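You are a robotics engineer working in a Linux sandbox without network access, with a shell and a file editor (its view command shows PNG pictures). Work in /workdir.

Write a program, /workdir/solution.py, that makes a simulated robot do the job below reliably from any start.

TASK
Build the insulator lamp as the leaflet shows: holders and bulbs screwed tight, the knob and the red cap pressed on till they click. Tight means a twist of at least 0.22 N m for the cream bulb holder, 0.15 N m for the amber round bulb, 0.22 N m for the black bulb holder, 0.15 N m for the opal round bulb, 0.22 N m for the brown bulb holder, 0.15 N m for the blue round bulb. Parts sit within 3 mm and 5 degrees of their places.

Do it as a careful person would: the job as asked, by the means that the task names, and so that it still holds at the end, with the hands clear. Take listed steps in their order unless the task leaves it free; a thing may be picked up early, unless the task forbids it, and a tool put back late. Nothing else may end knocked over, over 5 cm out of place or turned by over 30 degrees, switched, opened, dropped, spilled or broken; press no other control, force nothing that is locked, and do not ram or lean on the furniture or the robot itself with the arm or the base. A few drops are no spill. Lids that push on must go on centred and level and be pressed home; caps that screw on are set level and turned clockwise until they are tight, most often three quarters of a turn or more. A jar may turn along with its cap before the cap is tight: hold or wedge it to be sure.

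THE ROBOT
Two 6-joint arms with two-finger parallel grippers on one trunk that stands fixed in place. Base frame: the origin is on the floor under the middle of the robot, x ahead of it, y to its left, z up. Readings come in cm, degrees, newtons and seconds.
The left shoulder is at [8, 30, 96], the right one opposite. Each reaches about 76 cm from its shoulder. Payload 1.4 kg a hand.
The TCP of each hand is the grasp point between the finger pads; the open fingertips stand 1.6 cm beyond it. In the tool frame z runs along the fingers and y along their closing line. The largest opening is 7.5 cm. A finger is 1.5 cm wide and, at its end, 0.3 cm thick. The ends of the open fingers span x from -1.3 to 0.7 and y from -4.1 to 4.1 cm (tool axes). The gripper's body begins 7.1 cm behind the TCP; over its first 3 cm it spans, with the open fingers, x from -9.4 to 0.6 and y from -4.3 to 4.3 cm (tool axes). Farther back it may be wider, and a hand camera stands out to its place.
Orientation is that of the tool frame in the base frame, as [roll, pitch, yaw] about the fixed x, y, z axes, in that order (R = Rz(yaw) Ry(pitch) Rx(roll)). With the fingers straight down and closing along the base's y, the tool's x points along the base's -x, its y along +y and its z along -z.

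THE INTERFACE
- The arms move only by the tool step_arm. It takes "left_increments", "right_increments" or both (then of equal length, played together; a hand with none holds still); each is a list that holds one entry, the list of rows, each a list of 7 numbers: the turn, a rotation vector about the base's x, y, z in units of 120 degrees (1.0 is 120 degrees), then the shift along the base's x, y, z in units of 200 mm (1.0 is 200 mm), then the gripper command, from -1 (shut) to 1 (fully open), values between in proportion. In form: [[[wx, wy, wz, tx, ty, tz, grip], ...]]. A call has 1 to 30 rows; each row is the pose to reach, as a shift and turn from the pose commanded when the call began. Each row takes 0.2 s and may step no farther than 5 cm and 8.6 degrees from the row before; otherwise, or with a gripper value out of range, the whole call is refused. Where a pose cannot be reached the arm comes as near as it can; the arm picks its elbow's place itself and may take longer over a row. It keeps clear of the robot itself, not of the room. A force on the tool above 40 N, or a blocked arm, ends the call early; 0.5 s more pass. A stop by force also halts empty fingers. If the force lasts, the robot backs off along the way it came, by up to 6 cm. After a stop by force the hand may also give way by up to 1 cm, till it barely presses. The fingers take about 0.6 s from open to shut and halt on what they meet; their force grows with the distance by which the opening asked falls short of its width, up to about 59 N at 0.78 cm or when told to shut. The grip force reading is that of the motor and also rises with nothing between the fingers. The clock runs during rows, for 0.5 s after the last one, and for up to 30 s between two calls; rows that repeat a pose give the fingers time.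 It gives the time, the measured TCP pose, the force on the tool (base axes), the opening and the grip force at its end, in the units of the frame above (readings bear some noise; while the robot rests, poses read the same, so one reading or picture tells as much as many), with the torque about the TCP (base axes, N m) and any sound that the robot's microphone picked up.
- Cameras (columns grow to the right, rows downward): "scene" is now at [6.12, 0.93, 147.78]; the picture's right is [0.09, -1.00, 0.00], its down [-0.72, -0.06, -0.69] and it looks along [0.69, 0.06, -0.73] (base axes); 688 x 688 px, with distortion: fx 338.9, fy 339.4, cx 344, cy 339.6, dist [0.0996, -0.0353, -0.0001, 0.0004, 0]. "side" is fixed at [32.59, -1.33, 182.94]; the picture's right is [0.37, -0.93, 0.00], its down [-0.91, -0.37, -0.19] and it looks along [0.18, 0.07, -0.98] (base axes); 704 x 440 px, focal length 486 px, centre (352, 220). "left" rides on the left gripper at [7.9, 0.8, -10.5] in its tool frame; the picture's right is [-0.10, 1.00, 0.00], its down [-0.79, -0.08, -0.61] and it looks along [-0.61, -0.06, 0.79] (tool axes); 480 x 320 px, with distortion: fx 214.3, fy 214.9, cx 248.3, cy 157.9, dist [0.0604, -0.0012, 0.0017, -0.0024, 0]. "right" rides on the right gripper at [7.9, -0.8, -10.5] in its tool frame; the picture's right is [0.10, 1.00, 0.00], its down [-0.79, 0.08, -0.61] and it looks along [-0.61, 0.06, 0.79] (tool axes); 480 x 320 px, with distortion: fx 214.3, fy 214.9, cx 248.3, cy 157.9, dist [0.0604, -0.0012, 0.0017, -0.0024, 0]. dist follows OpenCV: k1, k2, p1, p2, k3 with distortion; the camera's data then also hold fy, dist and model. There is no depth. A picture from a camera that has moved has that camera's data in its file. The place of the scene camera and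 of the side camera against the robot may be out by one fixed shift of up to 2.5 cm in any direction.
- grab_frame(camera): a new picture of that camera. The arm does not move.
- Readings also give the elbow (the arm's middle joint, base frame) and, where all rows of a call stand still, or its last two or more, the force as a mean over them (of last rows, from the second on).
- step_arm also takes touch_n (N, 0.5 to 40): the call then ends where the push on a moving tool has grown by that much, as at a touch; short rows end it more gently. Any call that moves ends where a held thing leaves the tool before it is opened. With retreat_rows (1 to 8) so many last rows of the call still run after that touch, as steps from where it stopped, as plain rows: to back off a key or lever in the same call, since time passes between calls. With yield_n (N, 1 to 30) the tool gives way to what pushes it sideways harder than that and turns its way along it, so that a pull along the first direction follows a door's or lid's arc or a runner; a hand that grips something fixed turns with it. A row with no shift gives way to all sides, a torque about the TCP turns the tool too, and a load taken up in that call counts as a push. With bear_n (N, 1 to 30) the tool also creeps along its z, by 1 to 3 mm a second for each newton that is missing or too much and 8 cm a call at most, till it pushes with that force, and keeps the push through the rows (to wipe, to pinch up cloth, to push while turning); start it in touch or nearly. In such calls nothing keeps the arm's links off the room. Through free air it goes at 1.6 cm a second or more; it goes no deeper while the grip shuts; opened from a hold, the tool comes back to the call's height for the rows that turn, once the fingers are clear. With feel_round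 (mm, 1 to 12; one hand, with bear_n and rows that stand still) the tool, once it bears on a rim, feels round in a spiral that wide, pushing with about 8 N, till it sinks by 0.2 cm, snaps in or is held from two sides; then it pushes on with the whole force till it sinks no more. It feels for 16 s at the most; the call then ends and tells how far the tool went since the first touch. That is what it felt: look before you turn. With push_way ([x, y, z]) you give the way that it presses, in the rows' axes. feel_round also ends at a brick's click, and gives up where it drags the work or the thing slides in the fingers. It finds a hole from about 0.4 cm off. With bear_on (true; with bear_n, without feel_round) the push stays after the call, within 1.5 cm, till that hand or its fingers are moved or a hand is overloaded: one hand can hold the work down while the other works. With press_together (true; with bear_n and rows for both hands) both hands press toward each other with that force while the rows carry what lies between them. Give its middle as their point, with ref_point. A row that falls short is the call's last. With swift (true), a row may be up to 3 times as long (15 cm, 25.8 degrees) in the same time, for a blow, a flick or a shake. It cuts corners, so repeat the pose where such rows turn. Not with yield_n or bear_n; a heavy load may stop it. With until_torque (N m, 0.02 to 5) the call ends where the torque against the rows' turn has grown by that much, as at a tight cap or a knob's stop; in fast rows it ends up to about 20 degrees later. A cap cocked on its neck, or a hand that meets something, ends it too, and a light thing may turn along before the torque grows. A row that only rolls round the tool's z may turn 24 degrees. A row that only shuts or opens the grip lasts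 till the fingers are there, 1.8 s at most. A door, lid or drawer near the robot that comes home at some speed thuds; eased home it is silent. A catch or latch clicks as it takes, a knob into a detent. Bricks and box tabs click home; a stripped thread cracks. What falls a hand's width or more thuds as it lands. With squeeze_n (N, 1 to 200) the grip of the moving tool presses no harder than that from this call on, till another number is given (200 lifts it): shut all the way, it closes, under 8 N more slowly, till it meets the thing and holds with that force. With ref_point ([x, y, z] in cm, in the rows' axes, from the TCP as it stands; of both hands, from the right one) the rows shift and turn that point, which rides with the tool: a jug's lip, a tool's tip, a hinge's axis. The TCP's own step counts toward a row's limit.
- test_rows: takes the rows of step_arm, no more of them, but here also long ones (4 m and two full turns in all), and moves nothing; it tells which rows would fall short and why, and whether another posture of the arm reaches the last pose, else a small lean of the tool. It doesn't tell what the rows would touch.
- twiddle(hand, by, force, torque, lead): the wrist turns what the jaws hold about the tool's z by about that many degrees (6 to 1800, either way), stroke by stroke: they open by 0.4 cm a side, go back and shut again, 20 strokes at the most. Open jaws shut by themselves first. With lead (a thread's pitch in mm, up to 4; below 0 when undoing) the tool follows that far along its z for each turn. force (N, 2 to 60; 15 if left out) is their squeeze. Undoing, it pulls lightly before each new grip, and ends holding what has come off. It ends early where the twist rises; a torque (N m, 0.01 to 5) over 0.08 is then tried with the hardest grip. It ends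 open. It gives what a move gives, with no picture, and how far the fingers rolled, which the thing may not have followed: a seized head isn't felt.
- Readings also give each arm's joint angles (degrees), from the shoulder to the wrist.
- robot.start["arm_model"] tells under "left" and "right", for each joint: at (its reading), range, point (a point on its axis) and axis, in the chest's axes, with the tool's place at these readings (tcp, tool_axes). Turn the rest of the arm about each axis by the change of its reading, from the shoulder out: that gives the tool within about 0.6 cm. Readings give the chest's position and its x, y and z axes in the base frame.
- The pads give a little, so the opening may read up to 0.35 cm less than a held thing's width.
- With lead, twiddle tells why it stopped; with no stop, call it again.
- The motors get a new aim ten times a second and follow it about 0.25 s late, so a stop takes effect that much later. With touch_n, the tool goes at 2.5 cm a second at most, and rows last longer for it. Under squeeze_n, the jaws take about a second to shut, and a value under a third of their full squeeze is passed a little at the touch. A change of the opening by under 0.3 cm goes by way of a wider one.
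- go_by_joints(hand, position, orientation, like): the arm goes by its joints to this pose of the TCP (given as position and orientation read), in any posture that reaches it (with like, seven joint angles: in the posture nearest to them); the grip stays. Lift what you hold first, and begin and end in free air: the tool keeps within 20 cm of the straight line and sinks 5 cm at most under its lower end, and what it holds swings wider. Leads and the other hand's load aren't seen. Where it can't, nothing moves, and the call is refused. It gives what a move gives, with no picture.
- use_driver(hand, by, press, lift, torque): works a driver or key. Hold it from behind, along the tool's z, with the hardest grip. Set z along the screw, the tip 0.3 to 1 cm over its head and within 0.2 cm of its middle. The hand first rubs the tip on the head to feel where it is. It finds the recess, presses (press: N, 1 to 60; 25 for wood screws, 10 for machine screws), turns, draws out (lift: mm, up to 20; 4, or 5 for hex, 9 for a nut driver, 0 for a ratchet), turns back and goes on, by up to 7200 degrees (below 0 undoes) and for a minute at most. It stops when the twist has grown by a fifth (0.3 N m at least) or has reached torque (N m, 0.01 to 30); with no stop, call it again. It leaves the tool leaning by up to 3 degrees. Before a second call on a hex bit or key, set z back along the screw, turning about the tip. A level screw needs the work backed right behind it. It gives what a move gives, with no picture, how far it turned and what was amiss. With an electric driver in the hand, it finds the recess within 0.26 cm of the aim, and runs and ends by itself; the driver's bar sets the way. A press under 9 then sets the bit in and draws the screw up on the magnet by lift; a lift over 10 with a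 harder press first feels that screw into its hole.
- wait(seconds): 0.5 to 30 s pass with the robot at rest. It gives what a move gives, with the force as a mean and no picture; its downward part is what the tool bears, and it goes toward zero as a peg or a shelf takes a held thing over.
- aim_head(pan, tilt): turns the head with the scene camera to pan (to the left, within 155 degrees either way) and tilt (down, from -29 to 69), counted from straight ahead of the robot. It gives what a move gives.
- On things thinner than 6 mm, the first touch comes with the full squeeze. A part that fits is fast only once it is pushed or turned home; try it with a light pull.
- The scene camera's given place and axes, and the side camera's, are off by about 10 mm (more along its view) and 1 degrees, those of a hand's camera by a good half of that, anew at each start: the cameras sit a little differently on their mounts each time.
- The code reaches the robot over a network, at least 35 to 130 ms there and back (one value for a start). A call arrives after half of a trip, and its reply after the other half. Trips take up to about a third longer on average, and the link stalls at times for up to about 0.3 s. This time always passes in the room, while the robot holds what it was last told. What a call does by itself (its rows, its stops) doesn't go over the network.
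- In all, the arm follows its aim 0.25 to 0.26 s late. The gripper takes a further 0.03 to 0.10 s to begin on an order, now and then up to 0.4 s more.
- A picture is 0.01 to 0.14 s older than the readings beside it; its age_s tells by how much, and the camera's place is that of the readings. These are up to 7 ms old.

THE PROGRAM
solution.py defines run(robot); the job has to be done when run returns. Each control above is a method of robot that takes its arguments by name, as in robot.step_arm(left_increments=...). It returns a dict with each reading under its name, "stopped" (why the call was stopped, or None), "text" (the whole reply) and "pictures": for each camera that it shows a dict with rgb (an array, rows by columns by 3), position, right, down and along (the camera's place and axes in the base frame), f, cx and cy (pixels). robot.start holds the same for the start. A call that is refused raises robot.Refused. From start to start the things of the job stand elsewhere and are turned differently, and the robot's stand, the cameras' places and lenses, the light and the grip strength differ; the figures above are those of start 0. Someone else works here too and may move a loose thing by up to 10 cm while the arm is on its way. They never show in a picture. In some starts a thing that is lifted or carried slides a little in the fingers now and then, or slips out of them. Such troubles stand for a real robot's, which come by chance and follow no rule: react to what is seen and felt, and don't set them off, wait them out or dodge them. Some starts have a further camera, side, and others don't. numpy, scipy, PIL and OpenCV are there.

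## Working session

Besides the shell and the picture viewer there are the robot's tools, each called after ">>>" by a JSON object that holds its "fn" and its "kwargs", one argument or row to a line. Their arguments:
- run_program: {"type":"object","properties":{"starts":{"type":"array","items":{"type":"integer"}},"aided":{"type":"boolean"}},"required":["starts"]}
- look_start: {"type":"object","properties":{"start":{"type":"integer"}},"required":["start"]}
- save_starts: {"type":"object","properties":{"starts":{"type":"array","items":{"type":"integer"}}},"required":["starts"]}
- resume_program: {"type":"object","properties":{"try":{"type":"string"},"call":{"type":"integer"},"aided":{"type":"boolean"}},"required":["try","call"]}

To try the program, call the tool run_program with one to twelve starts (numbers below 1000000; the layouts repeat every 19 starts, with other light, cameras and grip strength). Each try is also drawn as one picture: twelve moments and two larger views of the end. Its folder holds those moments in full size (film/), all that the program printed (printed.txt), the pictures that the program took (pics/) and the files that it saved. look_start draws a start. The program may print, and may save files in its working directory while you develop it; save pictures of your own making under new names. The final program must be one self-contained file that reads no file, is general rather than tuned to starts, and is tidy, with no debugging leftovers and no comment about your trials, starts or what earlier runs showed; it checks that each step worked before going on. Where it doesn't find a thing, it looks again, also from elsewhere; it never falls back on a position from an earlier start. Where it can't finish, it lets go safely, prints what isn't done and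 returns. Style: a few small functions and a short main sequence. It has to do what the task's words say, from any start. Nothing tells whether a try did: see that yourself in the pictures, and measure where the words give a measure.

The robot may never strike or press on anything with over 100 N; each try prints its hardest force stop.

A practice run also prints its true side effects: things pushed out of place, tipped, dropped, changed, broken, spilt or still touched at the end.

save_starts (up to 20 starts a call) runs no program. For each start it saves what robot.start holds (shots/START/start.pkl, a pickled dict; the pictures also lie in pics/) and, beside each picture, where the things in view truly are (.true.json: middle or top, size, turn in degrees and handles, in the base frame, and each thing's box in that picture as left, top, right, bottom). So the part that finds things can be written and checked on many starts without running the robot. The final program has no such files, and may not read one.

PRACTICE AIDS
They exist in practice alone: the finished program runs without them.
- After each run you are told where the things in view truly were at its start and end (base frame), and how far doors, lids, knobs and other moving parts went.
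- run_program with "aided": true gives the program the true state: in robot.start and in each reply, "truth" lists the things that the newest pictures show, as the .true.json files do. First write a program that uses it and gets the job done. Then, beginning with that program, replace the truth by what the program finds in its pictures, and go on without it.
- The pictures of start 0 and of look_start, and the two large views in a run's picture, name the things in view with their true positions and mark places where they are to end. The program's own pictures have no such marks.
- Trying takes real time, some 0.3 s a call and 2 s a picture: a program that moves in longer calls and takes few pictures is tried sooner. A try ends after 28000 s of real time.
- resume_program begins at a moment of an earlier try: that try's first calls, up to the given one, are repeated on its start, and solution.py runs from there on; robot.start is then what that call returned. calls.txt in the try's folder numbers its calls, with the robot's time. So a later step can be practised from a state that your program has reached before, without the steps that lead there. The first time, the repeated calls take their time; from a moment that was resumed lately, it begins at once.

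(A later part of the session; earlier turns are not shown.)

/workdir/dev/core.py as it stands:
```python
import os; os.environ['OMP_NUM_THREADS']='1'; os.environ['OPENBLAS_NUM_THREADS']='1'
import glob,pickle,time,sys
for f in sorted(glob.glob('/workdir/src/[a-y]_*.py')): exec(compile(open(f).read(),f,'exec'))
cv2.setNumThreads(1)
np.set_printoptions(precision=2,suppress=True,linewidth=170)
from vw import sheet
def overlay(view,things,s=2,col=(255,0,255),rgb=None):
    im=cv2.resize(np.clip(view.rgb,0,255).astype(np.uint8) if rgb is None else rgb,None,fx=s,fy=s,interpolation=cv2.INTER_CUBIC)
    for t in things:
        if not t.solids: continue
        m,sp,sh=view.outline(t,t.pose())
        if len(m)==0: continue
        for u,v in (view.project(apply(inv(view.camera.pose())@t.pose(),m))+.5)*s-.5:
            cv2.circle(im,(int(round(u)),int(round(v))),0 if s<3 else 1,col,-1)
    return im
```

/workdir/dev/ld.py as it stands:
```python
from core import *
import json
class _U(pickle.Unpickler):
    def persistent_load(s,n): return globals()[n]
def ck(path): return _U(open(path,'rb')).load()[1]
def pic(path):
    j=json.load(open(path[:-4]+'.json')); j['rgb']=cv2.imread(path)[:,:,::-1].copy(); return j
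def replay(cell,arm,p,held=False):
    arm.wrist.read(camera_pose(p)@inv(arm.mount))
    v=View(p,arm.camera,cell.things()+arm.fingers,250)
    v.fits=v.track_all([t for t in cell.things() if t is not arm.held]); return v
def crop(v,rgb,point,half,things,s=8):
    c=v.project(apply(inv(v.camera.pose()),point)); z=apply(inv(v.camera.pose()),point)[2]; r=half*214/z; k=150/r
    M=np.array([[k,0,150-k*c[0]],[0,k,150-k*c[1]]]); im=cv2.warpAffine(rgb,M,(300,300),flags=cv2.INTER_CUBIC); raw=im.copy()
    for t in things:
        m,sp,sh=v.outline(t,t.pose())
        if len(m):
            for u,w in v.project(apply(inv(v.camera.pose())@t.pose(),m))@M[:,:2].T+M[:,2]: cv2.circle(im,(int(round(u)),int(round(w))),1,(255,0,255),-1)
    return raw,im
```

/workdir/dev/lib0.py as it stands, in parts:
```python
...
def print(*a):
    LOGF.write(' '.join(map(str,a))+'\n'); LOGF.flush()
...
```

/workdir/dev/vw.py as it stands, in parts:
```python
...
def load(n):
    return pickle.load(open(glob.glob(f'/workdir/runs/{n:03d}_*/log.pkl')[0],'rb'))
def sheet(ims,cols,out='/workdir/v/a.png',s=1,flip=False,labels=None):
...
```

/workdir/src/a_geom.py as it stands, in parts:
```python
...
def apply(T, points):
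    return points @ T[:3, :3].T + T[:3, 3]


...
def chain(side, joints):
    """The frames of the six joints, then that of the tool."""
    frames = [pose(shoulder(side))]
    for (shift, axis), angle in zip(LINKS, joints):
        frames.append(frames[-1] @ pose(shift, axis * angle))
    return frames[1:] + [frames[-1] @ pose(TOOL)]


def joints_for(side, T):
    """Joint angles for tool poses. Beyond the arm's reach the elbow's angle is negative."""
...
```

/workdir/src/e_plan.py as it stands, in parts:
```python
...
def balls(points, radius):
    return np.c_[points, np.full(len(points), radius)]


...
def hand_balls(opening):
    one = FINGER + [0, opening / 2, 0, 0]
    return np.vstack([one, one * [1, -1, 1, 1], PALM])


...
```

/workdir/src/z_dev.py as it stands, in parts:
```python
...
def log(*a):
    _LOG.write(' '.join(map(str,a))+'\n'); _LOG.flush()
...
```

>>> {"fn": "run_program", "kwargs": {
  "starts": [19,20,21,22,23,24,25,26,27,28],
  "aided": true
}}

```text
start 19: the program ran to its end; ended at 50 s after 120 calls; force stops 0; side effects: none; picture: runs/010_start19/film.png
truly, at the start (base frame, cm): oak lamp base middle [63.0, 10.0, 81.5], turned -90.0 degrees; brass cup middle [51.0, 30.6, 74.6], turned -140.0 degrees; brown insulator middle [67.3, 35.2, 75.8], turned 162.0 degrees; brass cup middle [69.5, 43.8, 74.6], turned -47.0 degrees; white insulator middle [49.6, 38.3, 75.8], turned -20.0 degrees; steel collar middle [58.7, 31.6, 74.7], turned -174.0 degrees; green insulator middle [44.6, 18.4, 75.8], turned 46.0 degrees; brass cup middle [52.2, 8.2, 74.6], turned 177.0 degrees; copper sleeve middle [43.1, -0.6, 75.4], turned 101.0 degrees; white insulator middle [59.0, 40.6, 75.8], turned -106.0 degrees; cream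 bulb holder middle [42.8, -25.1, 76.5], turned 86.0 degrees; amber round bulb middle [55.9, -28.5, 77.8], turned -86.0 degrees; black bulb holder middle [43.1, 4.6, 76.5], turned 96.0 degrees; opal round bulb middle [50.8, 0.9, 77.8], turned -87.0 degrees; brown bulb holder middle [51.2, -18.1, 76.5], turned -125.0 degrees; blue round bulb middle [75.2, -10.2, 77.8], turned -70.0 degrees
truly, at the end (base frame, cm): oak lamp base middle [63.0, 10.0, 81.5], turned -90.0 degrees; brass cup middle [51.0, 30.6, 74.6], turned -140.0 degrees; brown insulator middle [67.3, 35.2, 75.8], turned 162.0 degrees; brass cup middle [69.5, 43.8, 74.6], turned -47.0 degrees; white insulator middle [49.6, 38.3, 75.8], turned -20.0 degrees; steel collar middle [58.7, 31.6, 74.7], turned -174.0 degrees; green insulator middle [44.6, 18.4, 75.8], turned 46.0 degrees; brass cup middle [52.2, 8.2, 74.6], turned 177.0 degrees; copper sleeve middle [43.1, -0.6, 75.4], turned 101.0 degrees; white insulator middle [59.0, 40.6, 75.8], turned -106.0 degrees; cream bulb holder middle [42.8, -25.1, 76.5], turned 86.0 degrees; amber round bulb middle [55.9, -28.5, 77.8], turned -86.0 degrees; black bulb holder middle [43.1, 4.6, 76.5], turned 96.0 degrees; opal round bulb middle [50.8, 0.9, 77.8], turned -87.0 degrees; brown bulb holder middle [51.2, -18.1, 76.5], turned -125.0 degrees; blue round bulb middle [75.2, -10.2, 77.8], turned -70.0 degrees

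start 20: the program ran to its end; ended at 51 s after 120 calls; force stops 0; side effects: none; picture: runs/010_start20/film.png
truly, at the start (base frame, cm): oak lamp base middle [48.3, -1.6, 81.5], turned 91.0 degrees; brass cup middle [29.6, 38.2, 74.6], turned -121.0 degrees; brown insulator middle [40.4, 36.3, 75.8], turned -99.0 degrees; brass cup middle [52.3, 26.8, 74.6], turned 7.0 degrees; white insulator middle [21.8, 39.8, 75.8], turned -94.0 degrees; steel collar middle [35.3, -7.7, 74.7], turned 27.0 degrees; green insulator middle [27.2, 20.9, 75.8], turned -88.0 degrees; brass cup middle [24.5, 3.6, 74.6], turned 52.0 degrees; copper sleeve middle [30.2, -31.1, 75.4], turned -96.0 degrees; white insulator middle [43.0, 22.0, 75.8], turned -147.0 degrees; cream bulb holder middle [24.1, -28.7, 76.5], turned -92.0 degrees; amber round bulb middle [30.6, -14.3, 77.8], turned -48.0 degrees; black bulb holder middle [31.7, -0.8, 76.5], turned -103.0 degrees; opal round bulb middle [52.6, -27.4, 77.8], turned 35.0 degrees; brown bulb holder middle [27.7, -41.4, 76.5], turned 129.0 degrees; blue round bulb middle [36.1, -37.0, 77.8], turned -145.0 degrees
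truly, at the end (base frame, cm): oak lamp base middle [48.3, -1.6, 81.5], turned 91.0 degrees; brass cup middle [29.6, 38.2, 74.6], turned -121.0 degrees; brown insulator middle [40.4, 36.3, 75.8], turned -99.0 degrees; brass cup middle [52.3, 26.8, 74.6], turned 7.0 degrees; white insulator middle [21.8, 39.8, 75.8], turned -94.0 degrees; steel collar middle [35.3, -7.7, 74.7], turned 27.0 degrees; green insulator middle [27.2, 20.9, 75.8], turned -88.0 degrees; brass cup middle [24.5, 3.6, 74.6], turned 52.0 degrees; copper sleeve middle [30.2, -31.1, 75.4], turned -96.0 degrees; white insulator middle [43.0, 22.0, 75.8], turned -147.0 degrees; cream bulb holder middle [24.1, -28.7, 76.5], turned -92.0 degrees; amber round bulb middle [30.6, -14.3, 77.8], turned -48.0 degrees; black bulb holder middle [31.7, -0.8, 76.5], turned -103.0 degrees; opal round bulb middle [52.6, -27.4, 77.8], turned 35.0 degrees; brown bulb holder middle [27.7, -41.4, 76.5], turned 129.0 degrees; blue round bulb middle [36.1, -37.0, 77.8], turned -145.0 degrees

start 21: the program ran to its end; ended at 50 s after 120 calls; force stops 0; side effects: none; picture: runs/010_start21/film.png
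truly, at the start (base frame, cm): oak lamp base middle [56.2, 10.9, 81.5], turned -94.0 degrees; brass cup middle [61.3, 32.7, 74.6], turned -15.0 degrees; brown insulator middle [37.2, 42.6, 75.8], turned -173.0 degrees; brass cup middle [40.9, 20.0, 74.6], turned 71.0 degrees; white insulator middle [53.3, 46.5, 75.8], turned -121.0 degrees; steel collar middle [30.9, -5.6, 74.7], turned 142.0 degrees; green insulator middle [35.0, 27.4, 75.8], turned -112.0 degrees; brass cup middle [39.4, 12.6, 74.6], turned 12.0 degrees; copper sleeve middle [41.1, 26.5, 75.4], turned -37.0 degrees; white insulator middle [50.1, 35.7, 75.8], turned 174.0 degrees; cream bulb holder middle [41.2, -21.0, 76.5], turned -88.0 degrees; amber round bulb middle [34.0, -25.0, 77.8], turned 27.0 degrees; black bulb holder middle [38.5, -5.6, 76.5], turned -7.0 degrees; opal round bulb middle [45.6, -11.5, 77.8], turned 148.0 degrees; brown bulb holder middle [51.2, -37.3, 76.5], turned -121.0 degrees; blue round bulb middle [67.4, -11.7, 77.8], turned 153.0 degrees
truly, at the end (base frame, cm): oak lamp base middle [56.2, 10.9, 81.5], turned -94.0 degrees; brass cup middle [61.3, 32.7, 74.6], turned -15.0 degrees; brown insulator middle [37.2, 42.6, 75.8], turned -173.0 degrees; brass cup middle [40.9, 20.0, 74.6], turned 71.0 degrees; white insulator middle [53.3, 46.5, 75.8], turned -121.0 degrees; steel collar middle [30.9, -5.6, 74.7], turned 142.0 degrees; green insulator middle [35.0, 27.4, 75.8], turned -112.0 degrees; brass cup middle [39.4, 12.6, 74.6], turned 12.0 degrees; copper sleeve middle [41.1, 26.5, 75.4], turned -37.0 degrees; white insulator middle [50.1, 35.7, 75.8], turned 174.0 degrees; cream bulb holder middle [41.2, -21.0, 76.5], turned -88.0 degrees; amber round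 bulb middle [34.0, -25.0, 77.8], turned 27.0 degrees; black bulb holder middle [38.5, -5.6, 76.5], turned -7.0 degrees; opal round bulb middle [45.6, -11.5, 77.8], turned 148.0 degrees; brown bulb holder middle [51.2, -37.3, 76.5], turned -121.0 degrees; blue round bulb middle [67.4, -11.7, 77.8], turned 153.0 degrees

start 22: the program ran to its end; ended at 51 s after 120 calls; force stops 0; side effects: none; picture: runs/010_start22/film.png
truly, at the start (base frame, cm): oak lamp base middle [48.0, 10.0, 81.5], turned -90.0 degrees; brass cup middle [36.7, 41.0, 74.6], turned -57.0 degrees; brown insulator middle [44.7, 50.0, 75.8], turned 163.0 degrees; brass cup middle [57.6, 39.5, 74.6], turned 5.0 degrees; white insulator middle [46.7, 32.7, 75.8], turned 121.0 degrees; steel collar middle [59.2, 10.9, 74.7], turned 36.0 degrees; green insulator middle [32.1, 13.6, 75.8], turned 8.0 degrees; brass cup middle [37.1, 31.0, 74.6], turned -118.0 degrees; copper sleeve middle [37.7, 11.5, 75.4], turned 170.0 degrees; white insulator middle [57.0, 30.1, 75.8], turned -67.0 degrees; cream bulb holder middle [31.1, 6.4, 76.5], turned -146.0 degrees; amber round bulb middle [31.7, -25.1, 77.8], turned -35.0 degrees; black bulb holder middle [40.5, -21.9, 76.5], turned 111.0 degrees; opal round bulb middle [58.6, -32.6, 77.8], turned -133.0 degrees; brown bulb holder middle [31.3, -33.5, 76.5], turned 3.0 degrees; blue round bulb middle [32.6, -2.8, 77.8], turned -32.0 degrees
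truly, at the end (base frame, cm): oak lamp base middle [48.0, 10.0, 81.5], turned -90.0 degrees; brass cup middle [36.7, 41.0, 74.6], turned -57.0 degrees; brown insulator middle [44.7, 50.0, 75.8], turned 163.0 degrees; brass cup middle [57.6, 39.5, 74.6], turned 5.0 degrees; white insulator middle [46.7, 32.7, 75.8], turned 121.0 degrees; steel collar middle [59.2, 10.9, 74.7], turned 36.0 degrees; green insulator middle [32.1, 13.6, 75.8], turned 8.0 degrees; brass cup middle [37.1, 31.0, 74.6], turned -118.0 degrees; copper sleeve middle [37.7, 11.5, 75.4], turned 170.0 degrees; white insulator middle [57.0, 30.1, 75.8], turned -67.0 degrees; cream bulb holder middle [31.1, 6.4, 76.5], turned -146.0 degrees; amber round bulb middle [31.7, -25.1, 77.8], turned -35.0 degrees; black bulb holder middle [40.5, -21.9, 76.5], turned 111.0 degrees; opal round bulb middle [58.6, -32.6, 77.8], turned -133.0 degrees; brown bulb holder middle [31.3, -33.5, 76.5], turned 3.0 degrees; blue round bulb middle [32.6, -2.8, 77.8], turned -32.0 degrees

start 23: the program ran to its end; ended at 57 s after 120 calls; force stops 0; side effects: none; picture: runs/010_start23/film.png
truly, at the start (base frame, cm): oak lamp base middle [47.7, 11.5, 81.5], turned -97.0 degrees; brass cup middle [48.6, 49.0, 74.6], turned 128.0 degrees; brown insulator middle [61.6, 32.5, 75.8], turned 75.0 degrees; brass cup middle [33.8, 35.5, 74.6], turned -173.0 degrees; white insulator middle [29.2, 46.2, 75.8], turned -98.0 degrees; steel collar middle [34.4, 26.5, 74.7], turned 98.0 degrees; green insulator middle [46.1, 34.2, 75.8], turned 162.0 degrees; brass cup middle [29.8, 9.6, 74.6], turned -69.0 degrees; copper sleeve middle [40.3, 34.7, 75.4], turned -168.0 degrees; white insulator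 middle [36.5, 43.0, 75.8], turned -89.0 degrees; cream bulb holder middle [34.9, -14.3, 76.5], turned 91.0 degrees; amber round bulb middle [56.3, -28.3, 77.8], turned -88.0 degrees; black bulb holder middle [35.3, -32.4, 76.5], turned -18.0 degrees; opal round bulb middle [29.6, -7.8, 77.8], turned 93.0 degrees; brown bulb holder middle [62.3, -5.1, 76.5], turned 72.0 degrees; blue round bulb middle [28.4, 0.2, 77.8], turned -10.0 degrees
truly, at the end (base frame, cm): oak lamp base middle [47.7, 11.5, 81.5], turned -97.0 degrees; brass cup middle [48.6, 49.0, 74.6], turned 128.0 degrees; brown insulator middle [61.6, 32.5, 75.8], turned 75.0 degrees; brass cup middle [33.8, 35.5, 74.6], turned -173.0 degrees; white insulator middle [29.2, 46.2, 75.8], turned -98.0 degrees; steel collar middle [34.4, 26.5, 74.7], turned 98.0 degrees; green insulator middle [46.1, 34.2, 75.8], turned 162.0 degrees; brass cup middle [29.8, 9.6, 74.6], turned -69.0 degrees; copper sleeve middle [40.3, 34.7, 75.4], turned -168.0 degrees; white insulator middle [36.5, 43.0, 75.8], turned -89.0 degrees; cream bulb holder middle [34.9, -14.3, 76.5], turned 91.0 degrees; amber round bulb middle [56.3, -28.3, 77.8], turned -88.0 degrees; black bulb holder middle [35.3, -32.4, 76.5], turned -18.0 degrees; opal round bulb middle [29.6, -7.8, 77.8], turned 93.0 degrees; brown bulb holder middle [62.3, -5.1, 76.5], turned 72.0 degrees; blue round bulb middle [28.4, 0.2, 77.8], turned -10.0 degrees

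start 24: the program ran to its end; ended at 49 s after 120 calls; force stops 0; side effects: none; picture: runs/010_start24/film.png
truly, at the start (base frame, cm): oak lamp base middle [57.0, 1.1, 81.5], turned -91.0 degrees; brass cup middle [50.3, 23.8, 74.6], turned 55.0 degrees; brown insulator middle [47.5, 32.8, 75.8], turned 176.0 degrees; brass cup middle [42.3, -0.9, 74.6], turned 88.0 degrees; white insulator middle [72.1, 25.4, 75.8], turned 9.0 degrees; steel collar middle [41.9, 11.2, 74.7], turned 129.0 degrees; green insulator middle [59.2, 23.3, 75.8], turned -45.0 degrees; brass cup middle [38.1, 19.9, 74.6], turned 86.0 degrees; copper sleeve middle [41.2, -19.0, 75.4], turned -85.0 degrees; white insulator middle [71.4, 33.9, 75.8], turned 172.0 degrees; cream bulb holder middle [75.6, -28.2, 76.5], turned -18.0 degrees; amber round bulb middle [37.9, -39.0, 77.8], turned -153.0 degrees; black bulb holder middle [46.8, -16.5, 76.5], turned 8.0 degrees; opal round bulb middle [67.8, -20.8, 77.8], turned 79.0 degrees; brown bulb holder middle [76.1, -15.8, 76.5], turned -72.0 degrees; blue round bulb middle [46.1, -31.3, 77.8], turned 73.0 degrees
truly, at the end (base frame, cm): oak lamp base middle [57.0, 1.1, 81.5], turned -91.0 degrees; brass cup middle [50.3, 23.8, 74.6], turned 55.0 degrees; brown insulator middle [47.5, 32.8, 75.8], turned 176.0 degrees; brass cup middle [42.3, -0.9, 74.6], turned 88.0 degrees; white insulator middle [72.1, 25.4, 75.8], turned 9.0 degrees; steel collar middle [41.9, 11.2, 74.7], turned 129.0 degrees; green insulator middle [59.2, 23.3, 75.8], turned -45.0 degrees; brass cup middle [38.1, 19.9, 74.6], turned 86.0 degrees; copper sleeve middle [41.2, -19.0, 75.4], turned -85.0 degrees; white insulator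 middle [71.4, 33.9, 75.8], turned 172.0 degrees; cream bulb holder middle [75.6, -28.2, 76.5], turned -18.0 degrees; amber round bulb middle [37.9, -39.0, 77.8], turned -153.0 degrees; black bulb holder middle [46.8, -16.5, 76.5], turned 8.0 degrees; opal round bulb middle [67.8, -20.8, 77.8], turned 79.0 degrees; brown bulb holder middle [76.1, -15.8, 76.5], turned -72.0 degrees; blue round bulb middle [46.1, -31.3, 77.8], turned 73.0 degrees

start 25: the program ran to its end; ended at 60 s after 120 calls; force stops 0; side effects: none; picture: runs/010_start25/film.png
truly, at the start (base frame, cm): oak lamp base middle [67.6, 10.9, 81.5], turned -105.0 degrees; brass cup middle [51.4, 13.8, 74.6], turned -37.0 degrees; brown insulator middle [42.8, 23.3, 75.8], turned -126.0 degrees; brass cup middle [65.6, 33.5, 74.6], turned 1.0 degrees; white insulator middle [48.7, 39.0, 75.8], turned -1.0 degrees; steel collar middle [42.6, 32.4, 74.7], turned 88.0 degrees; green insulator middle [55.6, 37.6, 75.8], turned -19.0 degrees; brass cup middle [57.1, 48.0, 74.6], turned 76.0 degrees; copper sleeve middle [44.4, 11.8, 75.4], turned -12.0 degrees; white insulator middle [74.7, 46.5, 75.8], turned 55.0 degrees; cream bulb holder middle [46.3, -33.1, 76.5], turned 22.0 degrees; amber round bulb middle [44.3, -8.7, 77.8], turned -70.0 degrees; black bulb holder middle [41.5, 3.5, 76.5], turned 149.0 degrees; opal round bulb middle [53.4, -21.8, 77.8], turned 152.0 degrees; brown bulb holder middle [44.7, -23.2, 76.5], turned 143.0 degrees; blue round bulb middle [49.0, 5.5, 77.8], turned 30.0 degrees
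truly, at the end (base frame, cm): oak lamp base middle [67.6, 10.9, 81.5], turned -105.0 degrees; brass cup middle [51.4, 13.8, 74.6], turned -37.0 degrees; brown insulator middle [42.8, 23.3, 75.8], turned -126.0 degrees; brass cup middle [65.6, 33.5, 74.6], turned 1.0 degrees; white insulator middle [48.7, 39.0, 75.8], turned -1.0 degrees; steel collar middle [42.6, 32.4, 74.7], turned 88.0 degrees; green insulator middle [55.6, 37.6, 75.8], turned -19.0 degrees; brass cup middle [57.1, 48.0, 74.6], turned 76.0 degrees; copper sleeve middle [44.4, 11.8, 75.4], turned -12.0 degrees; white insulator middle [74.7, 46.5, 75.8], turned 55.0 degrees; cream bulb holder middle [46.3, -33.1, 76.5], turned 22.0 degrees; amber round bulb middle [44.3, -8.7, 77.8], turned -70.0 degrees; black bulb holder middle [41.5, 3.5, 76.5], turned 149.0 degrees; opal round bulb middle [53.4, -21.8, 77.8], turned 152.0 degrees; brown bulb holder middle [44.7, -23.2, 76.5], turned 143.0 degrees; blue round bulb middle [49.0, 5.5, 77.8], turned 30.0 degrees

start 26: the program ran to its end; ended at 51 s after 120 calls; force stops 0; side effects: none; picture: runs/010_start26/film.png
truly, at the start (base frame, cm): oak lamp base middle [51.2, -5.5, 81.5], turned -95.0 degrees; brass cup middle [32.2, 23.1, 74.6], turned 83.0 degrees; brown insulator middle [44.0, 19.7, 75.8], turned -59.0 degrees; brass cup middle [32.0, 6.4, 74.6], turned -131.0 degrees; white insulator middle [60.8, 18.5, 75.8], turned 70.0 degrees; steel collar middle [38.7, 8.2, 74.7], turned 26.0 degrees; green insulator middle [38.2, -1.0, 75.8], turned -174.0 degrees; brass cup middle [36.1, -13.4, 74.6], turned 121.0 degrees; copper sleeve middle [61.6, 0.9, 75.4], turned -140.0 degrees; white insulator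 middle [47.5, 30.2, 75.8], turned -107.0 degrees; cream bulb holder middle [36.5, -36.8, 76.5], turned -39.0 degrees; amber round bulb middle [47.2, -34.8, 77.8], turned 14.0 degrees; black bulb holder middle [42.9, -45.9, 76.5], turned 105.0 degrees; opal round bulb middle [66.8, -23.8, 77.8], turned -75.0 degrees; brown bulb holder middle [38.2, -28.7, 76.5], turned 44.0 degrees; blue round bulb middle [64.5, -48.0, 77.8], turned 5.0 degrees
truly, at the end (base frame, cm): oak lamp base middle [51.2, -5.5, 81.5], turned -95.0 degrees; brass cup middle [32.2, 23.1, 74.6], turned 83.0 degrees; brown insulator middle [44.0, 19.7, 75.8], turned -59.0 degrees; brass cup middle [32.0, 6.4, 74.6], turned -131.0 degrees; white insulator middle [60.8, 18.5, 75.8], turned 70.0 degrees; steel collar middle [38.7, 8.2, 74.7], turned 26.0 degrees; green insulator middle [38.2, -1.0, 75.8], turned -174.0 degrees; brass cup middle [36.1, -13.4, 74.6], turned 121.0 degrees; copper sleeve middle [61.6, 0.9, 75.4], turned -140.0 degrees; white insulator middle [47.5, 30.2, 75.8], turned -107.0 degrees; cream bulb holder middle [36.5, -36.8, 76.5], turned -39.0 degrees; amber round bulb middle [47.2, -34.8, 77.8], turned 14.0 degrees; black bulb holder middle [42.9, -45.9, 76.5], turned 105.0 degrees; opal round bulb middle [66.8, -23.8, 77.8], turned -75.0 degrees; brown bulb holder middle [38.2, -28.7, 76.5], turned 44.0 degrees; blue round bulb middle [64.5, -48.0, 77.8], turned 5.0 degrees

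start 27: the program ran to its end; ended at 53 s after 120 calls; force stops 0; side effects: none; picture: runs/010_start27/film.png
truly, at the start (base frame, cm): oak lamp base middle [58.0, 15.0, 81.5], turned -90.0 degrees; brass cup middle [46.4, 48.5, 74.6], turned -119.0 degrees; brown insulator middle [43.8, 29.7, 75.8], turned -152.0 degrees; brass cup middle [43.0, 13.3, 74.6], turned -68.0 degrees; white insulator middle [53.7, 38.4, 75.8], turned -148.0 degrees; steel collar middle [36.4, 18.6, 74.7], turned -176.0 degrees; green insulator middle [69.3, 16.6, 75.8], turned 111.0 degrees; brass cup middle [69.1, 37.4, 74.6], turned 79.0 degrees; copper sleeve middle [47.5, -1.0, 75.4], turned -61.0 degrees; white insulator middle [65.5, 49.2, 75.8], turned 137.0 degrees; cream bulb holder middle [49.3, -14.3, 76.5], turned 9.0 degrees; amber round bulb middle [67.9, -7.1, 77.8], turned 87.0 degrees; black bulb holder middle [40.7, -12.8, 76.5], turned -167.0 degrees; opal round bulb middle [63.2, -29.5, 77.8], turned -108.0 degrees; brown bulb holder middle [45.4, 5.6, 76.5], turned 59.0 degrees; blue round bulb middle [37.6, -25.3, 77.8], turned 162.0 degrees
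truly, at the end (base frame, cm): oak lamp base middle [58.0, 15.0, 81.5], turned -90.0 degrees; brass cup middle [46.4, 48.5, 74.6], turned -119.0 degrees; brown insulator middle [43.8, 29.7, 75.8], turned -152.0 degrees; brass cup middle [43.0, 13.3, 74.6], turned -68.0 degrees; white insulator middle [53.7, 38.4, 75.8], turned -148.0 degrees; steel collar middle [36.4, 18.6, 74.7], turned -176.0 degrees; green insulator middle [69.3, 16.6, 75.8], turned 111.0 degrees; brass cup middle [69.1, 37.4, 74.6], turned 79.0 degrees; copper sleeve middle [47.5, -1.0, 75.4], turned -61.0 degrees; white insulator middle [65.5, 49.2, 75.8], turned 137.0 degrees; cream bulb holder middle [49.3, -14.3, 76.5], turned 9.0 degrees; amber round bulb middle [67.9, -7.1, 77.8], turned 87.0 degrees; black bulb holder middle [40.7, -12.8, 76.5], turned -167.0 degrees; opal round bulb middle [63.2, -29.5, 77.8], turned -108.0 degrees; brown bulb holder middle [45.4, 5.6, 76.5], turned 59.0 degrees; blue round bulb middle [37.6, -25.3, 77.8], turned 162.0 degrees

start 28: the program ran to its end; ended at 60 s after 120 calls; force stops 0; side effects: none; picture: runs/010_start28/film.png
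truly, at the start (base frame, cm): oak lamp base middle [43.0, 0.0, 81.5], turned -90.0 degrees; brass cup middle [26.2, 29.4, 74.6], turned -162.0 degrees; brown insulator middle [31.2, 9.5, 75.8], turned 100.0 degrees; brass cup middle [26.0, 39.9, 74.6], turned -65.0 degrees; white insulator middle [20.6, -2.1, 75.8], turned -2.0 degrees; steel collar middle [54.6, -9.8, 74.7], turned 168.0 degrees; green insulator middle [31.1, 18.9, 75.8], turned -120.0 degrees; brass cup middle [38.5, 32.7, 74.6], turned -94.0 degrees; copper sleeve middle [21.8, -12.5, 75.4], turned 154.0 degrees; white insulator middle [45.4, 21.2, 75.8], turned 164.0 degrees; cream bulb holder middle [30.0, -8.3, 76.5], turned 11.0 degrees; amber round bulb middle [61.9, -31.5, 77.8], turned 128.0 degrees; black bulb holder middle [31.1, -20.5, 76.5], turned 0.0 degrees; opal round bulb middle [43.9, -46.4, 77.8], turned -15.0 degrees; brown bulb holder middle [23.7, -19.8, 76.5], turned 105.0 degrees; blue round bulb middle [29.4, -27.6, 77.8], turned -89.0 degrees
truly, at the end (base frame, cm): oak lamp base middle [43.0, 0.0, 81.5], turned -90.0 degrees; brass cup middle [26.2, 29.4, 74.6], turned -162.0 degrees; brown insulator middle [31.2, 9.5, 75.8], turned 100.0 degrees; brass cup middle [26.0, 39.9, 74.6], turned -65.0 degrees; white insulator middle [20.6, -2.1, 75.8], turned -2.0 degrees; steel collar middle [54.6, -9.8, 74.7], turned 168.0 degrees; green insulator middle [31.1, 18.9, 75.8], turned -120.0 degrees; brass cup middle [38.5, 32.7, 74.6], turned -94.0 degrees; copper sleeve middle [21.8, -12.5, 75.4], turned 154.0 degrees; white insulator middle [45.4, 21.2, 75.8], turned 164.0 degrees; cream bulb holder middle [30.0, -8.3, 76.5], turned 11.0 degrees; amber round bulb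 middle [61.9, -31.5, 77.8], turned 128.0 degrees; black bulb holder middle [31.1, -20.5, 76.5], turned 0.0 degrees; opal round bulb middle [43.9, -46.4, 77.8], turned -15.0 degrees; brown bulb holder middle [23.7, -19.8, 76.5], turned 105.0 degrees; blue round bulb middle [29.4, -27.6, 77.8], turned -89.0 degrees
```

```bash
cd /workdir/dev; tail -3 ../runs/010_start19/dbg.txt | cut -c1-1200; cat > u8.py <<'EOF'
from ld import *
ims=[]
for st in range(19,29):
    S,L=pickle.load(open(f'../runs/010_start{st}/log.pkl','rb')); ims.append(L[0]['pic']['rgb'][170:520,40:688])
sheet(ims[:8],2,s=1.15)
EOF
python u8.py
```

```text
(0, 26, 93, 10, -12) [-2.31 18.29 84.02 88.95 -1.6   7.53] 12.05186484538585
(-60, 32, 93, -10, -5) [61.76 24.99 72.28 86.88  0.72 -8.21] 14.115088052810265
every row is in reach every row is in reach every row is in reach left hand would fall short: row 1 (row 1: the arm would meet the robot's body; short by 23.3 cm and 24.0 degrees; no clear posture reaches the last pose from here) every row is in reach every row is in reach left hand would fall short: row 1 (row 1: the arm would meet the robot's body; short by 32.8 cm and 102.0 degrees; no clear posture reaches the last pose from here; it does with the tool turned by [0.0, 13.0, -8.0] degrees about the base axes) left hand would fall short: row 1 (row 1: the arm would meet the robot's body; short by 47.0 cm and 123.0 degrees; no clear posture reaches the last pose from here)
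```

View /workdir/v/a.png

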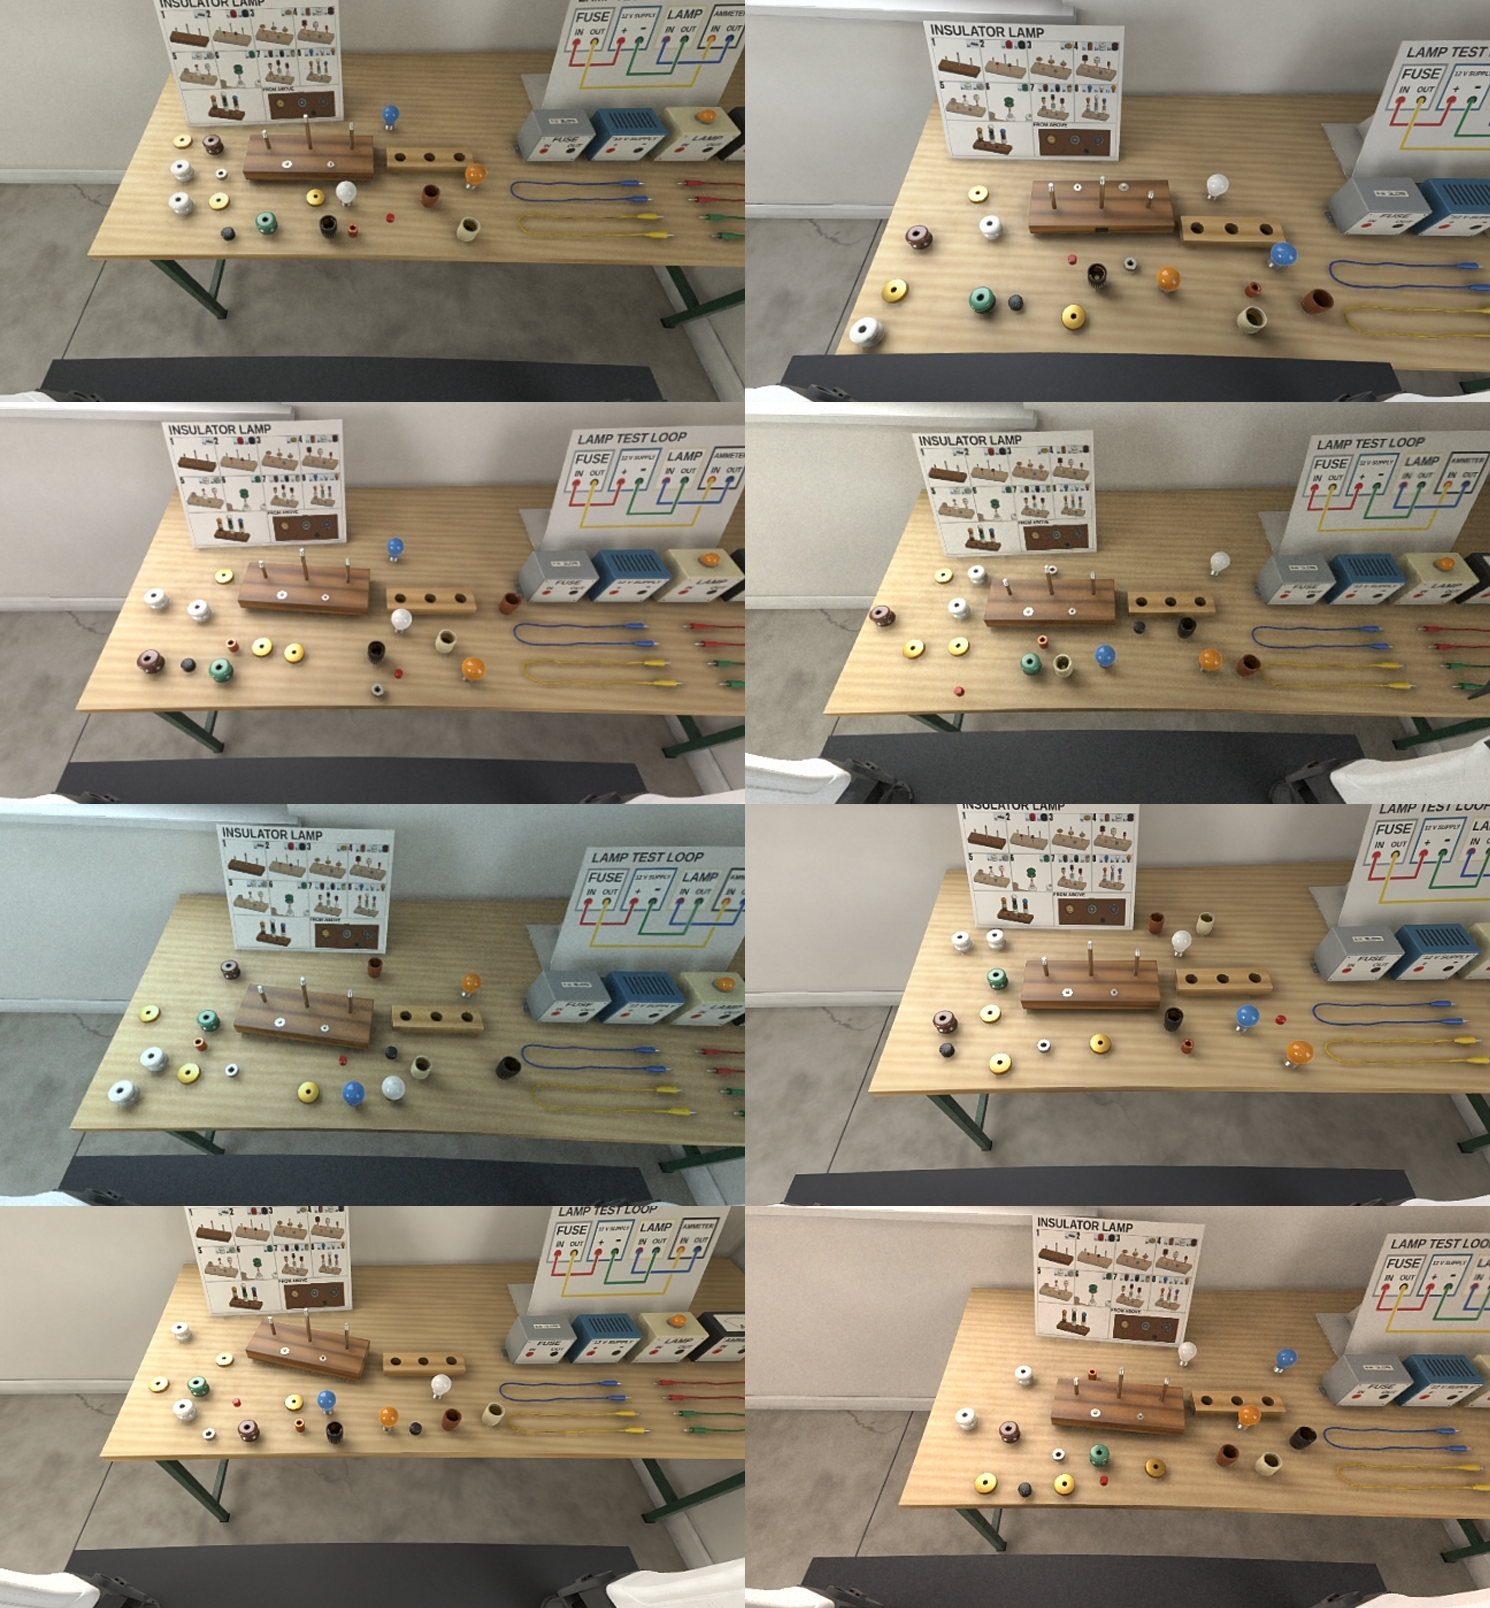

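```bash
cd /workdir/dev && cat > u9.py <<'EOF'
from ld import *
import re,collections
D=[x for f in glob.glob('../runs/010_*/plate.pkl') for x in pickle.load(open(f,'rb'))]
c=collections.Counter(re.sub(r'\[.*?\]|[-\d.]+','#',t) for T,t in D)
for k,v in c.most_common(): print(v,k)
lab=np.array([0 if t.startswith('every') else 1 if 'no clear posture' in t else -1 for T,t in D])
hand=hand_balls(7.5); S=[]
for T,t in D:
    fr=chain('left',joints_for('left',T)); fore=balls(np.linspace(fr[3][:3,3],fr[2][:3,3],6),4.2)
    S.append(np.vstack([np.c_[apply(T,hand[:,:3]),hand[:,3]],fore]))
S=np.array(S)
def gap(X0,Y0,Z0,Z1):
    d=np.stack([S[...,0]-X0,abs(S[...,1])-Y0,np.maximum(Z0-S[...,2],S[...,2]-Z1)],-1)
    return norm(np.maximum(d,0),axis=-1)+np.minimum(d.max(-1),0)-S[...,3]
res=[]
for X0 in np.arange(12,22,1.):
  for Y0 in (34,37,40,43):
    for Z0 in (70,80,84):
      for Z1 in (87,90,93):
        g=gap(X0,Y0,Z0,Z1).min(1); res.append((((g<0)&(lab==0)).sum()+((g>0)&(lab==1)).sum(),((g<0)&(lab==0)).sum(),((g>0)&(lab==1)).sum(),X0,Y0,Z0,Z1))
for r in sorted(res)[:6]: print(r)
r=sorted(res)[0]; G=gap(*r[3:]); g=G.min(1)
for i in np.argsort(g):
    if (g[i]<0 and lab[i]==0) or (g[i]>0 and lab[i]==1): k=G[i].argmin(); print(lab[i],'%.1f'%g[i],D[i][0][:3,3],'ball',hand[k] if k<len(hand) else 'fore',S[i,k,:3])
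EOF
python u9.py | head -80
```

```text
440 every row is in reach
181 left hand would fall short: row # (row #: the arm would meet the robot's body; short by # cm and # degrees; no clear posture reaches the last pose from here)
134 left hand would fall short: row # (row #: the arm would meet the robot's body; short by # cm and # degrees; no clear posture reaches the last pose from here; it does with the tool turned by # degrees about the base axes)
126 left hand would fall short: row # (row #: the arm would meet the robot's body; short by # cm and # degrees; another posture of the arm reaches the last pose)
17 left hand would fall short: row # (row #: joint # at its end (# is at the shoulder); short by # cm and # degrees; another posture of the arm reaches the last pose)
1 left hand would fall short: row # (row #: the arm can't take that pose from this posture; short by # cm and # degrees; another posture of the arm reaches the last pose)
1 left hand would fall short: row # (row #: joint # at its end (# is at the shoulder); short by # cm and # degrees; no clear posture reaches the last pose from here; it does with the tool turned by # degrees about the base axes)
(np.int64(32), np.int64(23), np.int64(9), np.float64(17.0), 43, 80, 87)
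(np.int64(33), np.int64(24), np.int64(9), np.float64(17.0), 43, 70, 87)
(np.int64(42), np.int64(20), np.int64(22), np.float64(17.0), 40, 80, 87)
(np.int64(42), np.int64(38), np.int64(4), np.float64(18.0), 43, 80, 87)
(np.int64(43), np.int64(21), np.int64(22), np.float64(17.0), 40, 70, 87)
(np.int64(44), np.int64(40), np.int64(4), np.float64(18.0), 43, 70, 87)
0 -2.1 [24.43 -5.39 77.42] ball [  8.4  -0.8 -11.2   1.7] [13.96 -6.99 86.61]
0 -2.1 [25.26 40.56 76.01] ball [  8.4   0.8 -11.2   1.7] [16.61 36.98 86.45]
0 -2.0 [26.93 -7.39 77.42] ball [  8.4  -0.8 -11.2   1.7] [16.67 -4.57 86.55]
0 -1.9 [28.12  3.43 79.4 ] ball [  8.4   0.8 -11.2   1.7] [16.44  1.04 86.78]
0 -1.6 [25.16 -4.77 83.89] ball [  8.4  -0.8 -11.2   1.7] [12.3  -0.16 87.05]
0 -1.6 [24.42  3.75 76.01] ball [  8.4   0.8 -11.2   1.7] [17.07 -1.92 86.53]
0 -1.5 [25.14 44.49 79.41] ball [  8.4   0.8 -11.2   1.7] [16.85 36.25 87.16]
0 -1.3 [23.65 40.04 77.4 ] ball [  2.5   0.  -11.    1.7] [17.4  42.51 86.46]
0 -1.0 [24.74 -5.19 76.01] ball [  8.4   0.8 -11.2   1.7] [ 17.67 -11.34  86.44]
0 -0.9 [29.45 42.85 76.01] ball [  8.4  -0.8 -11.2   1.7] [17.78 43.05 83.79]
0 -0.9 [27.33 -0.23 79.42] ball [  8.4  -0.8 -11.2   1.7] [16.93  4.   87.81]
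0 -0.9 [16.29 47.71 75.98] ball [  8.4  -0.8 -11.2   1.7] [10.65 42.73 87.82]
0 -0.8 [19.48 50.11 77.41] ball [  8.4   0.8 -11.2   1.7] [16.01 41.49 87.92]
0 -0.7 [22.16 38.93 75.97] ball [  8.4  -0.8 -11.2   1.7] [16.95 33.95 88.  ]
0 -0.7 [ 27.42 -10.81  83.93] ball [  8.4  -0.8 -11.2   1.7] [14.46 -7.35 88.  ]
0 -0.6 [24.93 -0.59 79.42] ball [  8.4   0.8 -11.2   1.7] [16.82 -8.08 88.07]
0 -0.6 [20.13 47.8  79.42] ball [  8.4   0.8 -11.2   1.7] [16.07 37.54 88.07]
0 -0.6 [21.71 27.84 79.41] ball [ 0.7  -6.35 -6.4   0.  ] [16.39 24.24 85.77]
0 -0.5 [21.37 46.21 75.96] ball [  8.4   0.8 -11.2   1.7] [16.55 41.28 88.18]
0 -0.3 [21.5  -5.43 79.37] ball [ 0.7  -6.35 -6.4   0.  ] [16.66 -9.55 85.8 ]
0 -0.3 [22.41 41.81 76.02] ball [ 0.7  -6.35 -6.4   0.  ] [16.75 38.47 82.23]
0 -0.1 [20.44 15.93 83.76] ball [ 0.61 -4.    1.32  0.  ] [16.85 13.78 82.94]
0 -0.1 [27.81  8.41 79.38] ball [  8.4   0.8 -11.2   1.7] [18.6  -0.24 85.46]
1 0.0 [18.25 49.45 77.25] ball [ 0.7  -6.35 -6.4   0.  ] [13.34 43.04 81.33]
1 0.5 [19.62 48.22 77.42] ball [-1.81 -5.38 -6.62  0.  ] [16.99 43.53 84.29]
1 0.6 [ 23.64 -11.25  79.42] ball [-5.   -5.25 -7.    0.  ] [ 17.45 -11.58  87.36]
1 0.8 [25.01  2.75 77.42] ball [-8.6 -3.7 -7.9  1. ] [18.85 -2.64 86.53]
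1 0.9 [23.69 37.84 77.41] ball [ 0.7   6.35 -6.4   0.  ] [17.88 34.18 83.29]
1 0.9 [23.78 -9.53 75.97] ball [-8.6 -3.7 -7.9  1. ] [18.88 -7.98 87.09]
1 1.2 [24.9   1.33 79.42] ball [-8.6 -3.7 -7.9  1. ] [18.14 -2.6  88.85]
1 1.4 [21.77 34.07 84.01] ball [ 0.66  5.31 -2.97  0.  ] [18.39 38.24 86.94]
1 4.4 [22.49 31.76 84.01] ball [ 0.69  5.33 -3.5   0.  ] [21.42 37.05 87.47]
```

```bash
cd /workdir/dev && cat >> u9.py <<'EOF'
print('---- margins')
n=len(hand); cam=np.arange(n-4,n); body=np.array([i for i in range(S.shape[1]) if i not in cam])
res=[]
for X0 in np.arange(14,19,.5):
  for Y0 in (36,38,40,42):
    for Z0 in (70,80,83):
      for Z1 in (84,85,86,87,88):
        G=gap(X0,Y0,Z0,Z1); gb=G[:,body].min(1); gc=G[:,cam].min(1)
        for mb in (0,1,1.5,2,2.5,3):
          for mc in (-9,-1,0,1,2):
            g=np.minimum(gb-mb,gc-mc); a,b=((g<0)&(lab==0)).sum(),((g>0)&(lab==1)).sum(); res.append((int(a+2*b),int(a),int(b),float(X0),Y0,Z0,Z1,mb,mc))
for r in sorted(res)[:12]: print(r)
print([r for r in sorted(res) if r[-1]==r[-2] and r[5]==70][:6])
EOF
python u9.py | sed -n '/----/,$p'
```

```text
---- margins
(37, 25, 6, 17.0, 42, 80, 86, 1, 0)
(39, 27, 6, 17.0, 42, 70, 86, 1, 0)
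(40, 12, 14, 15.5, 42, 80, 85, 2, 0)
(41, 19, 11, 15.5, 42, 80, 85, 2.5, 0)
(41, 21, 10, 16.0, 42, 80, 84, 2, 1)
(41, 23, 9, 18.0, 42, 80, 87, 0, -1)
(41, 25, 8, 16.0, 42, 80, 86, 2, 0)
(41, 25, 8, 16.5, 42, 80, 85, 1.5, 1)
(41, 25, 8, 18.0, 42, 70, 87, 0, -1)
(41, 31, 5, 17.0, 42, 80, 85, 1.5, 0)
(42, 14, 14, 15.0, 42, 80, 84, 2, 2)
(42, 14, 14, 15.5, 42, 70, 85, 2, 0)
[(43, 15, 14, 15.0, 42, 70, 84, 2, 2), (46, 18, 14, 16.5, 42, 70, 84, 1, 1), (46, 24, 11, 15.0, 42, 70, 85, 2, 2), (46, 30, 8, 15.0, 42, 70, 86, 2, 2), (47, 23, 12, 15.5, 42, 70, 84, 2, 2), (47, 23, 12, 17.0, 42, 70, 84, 1, 1)]
```

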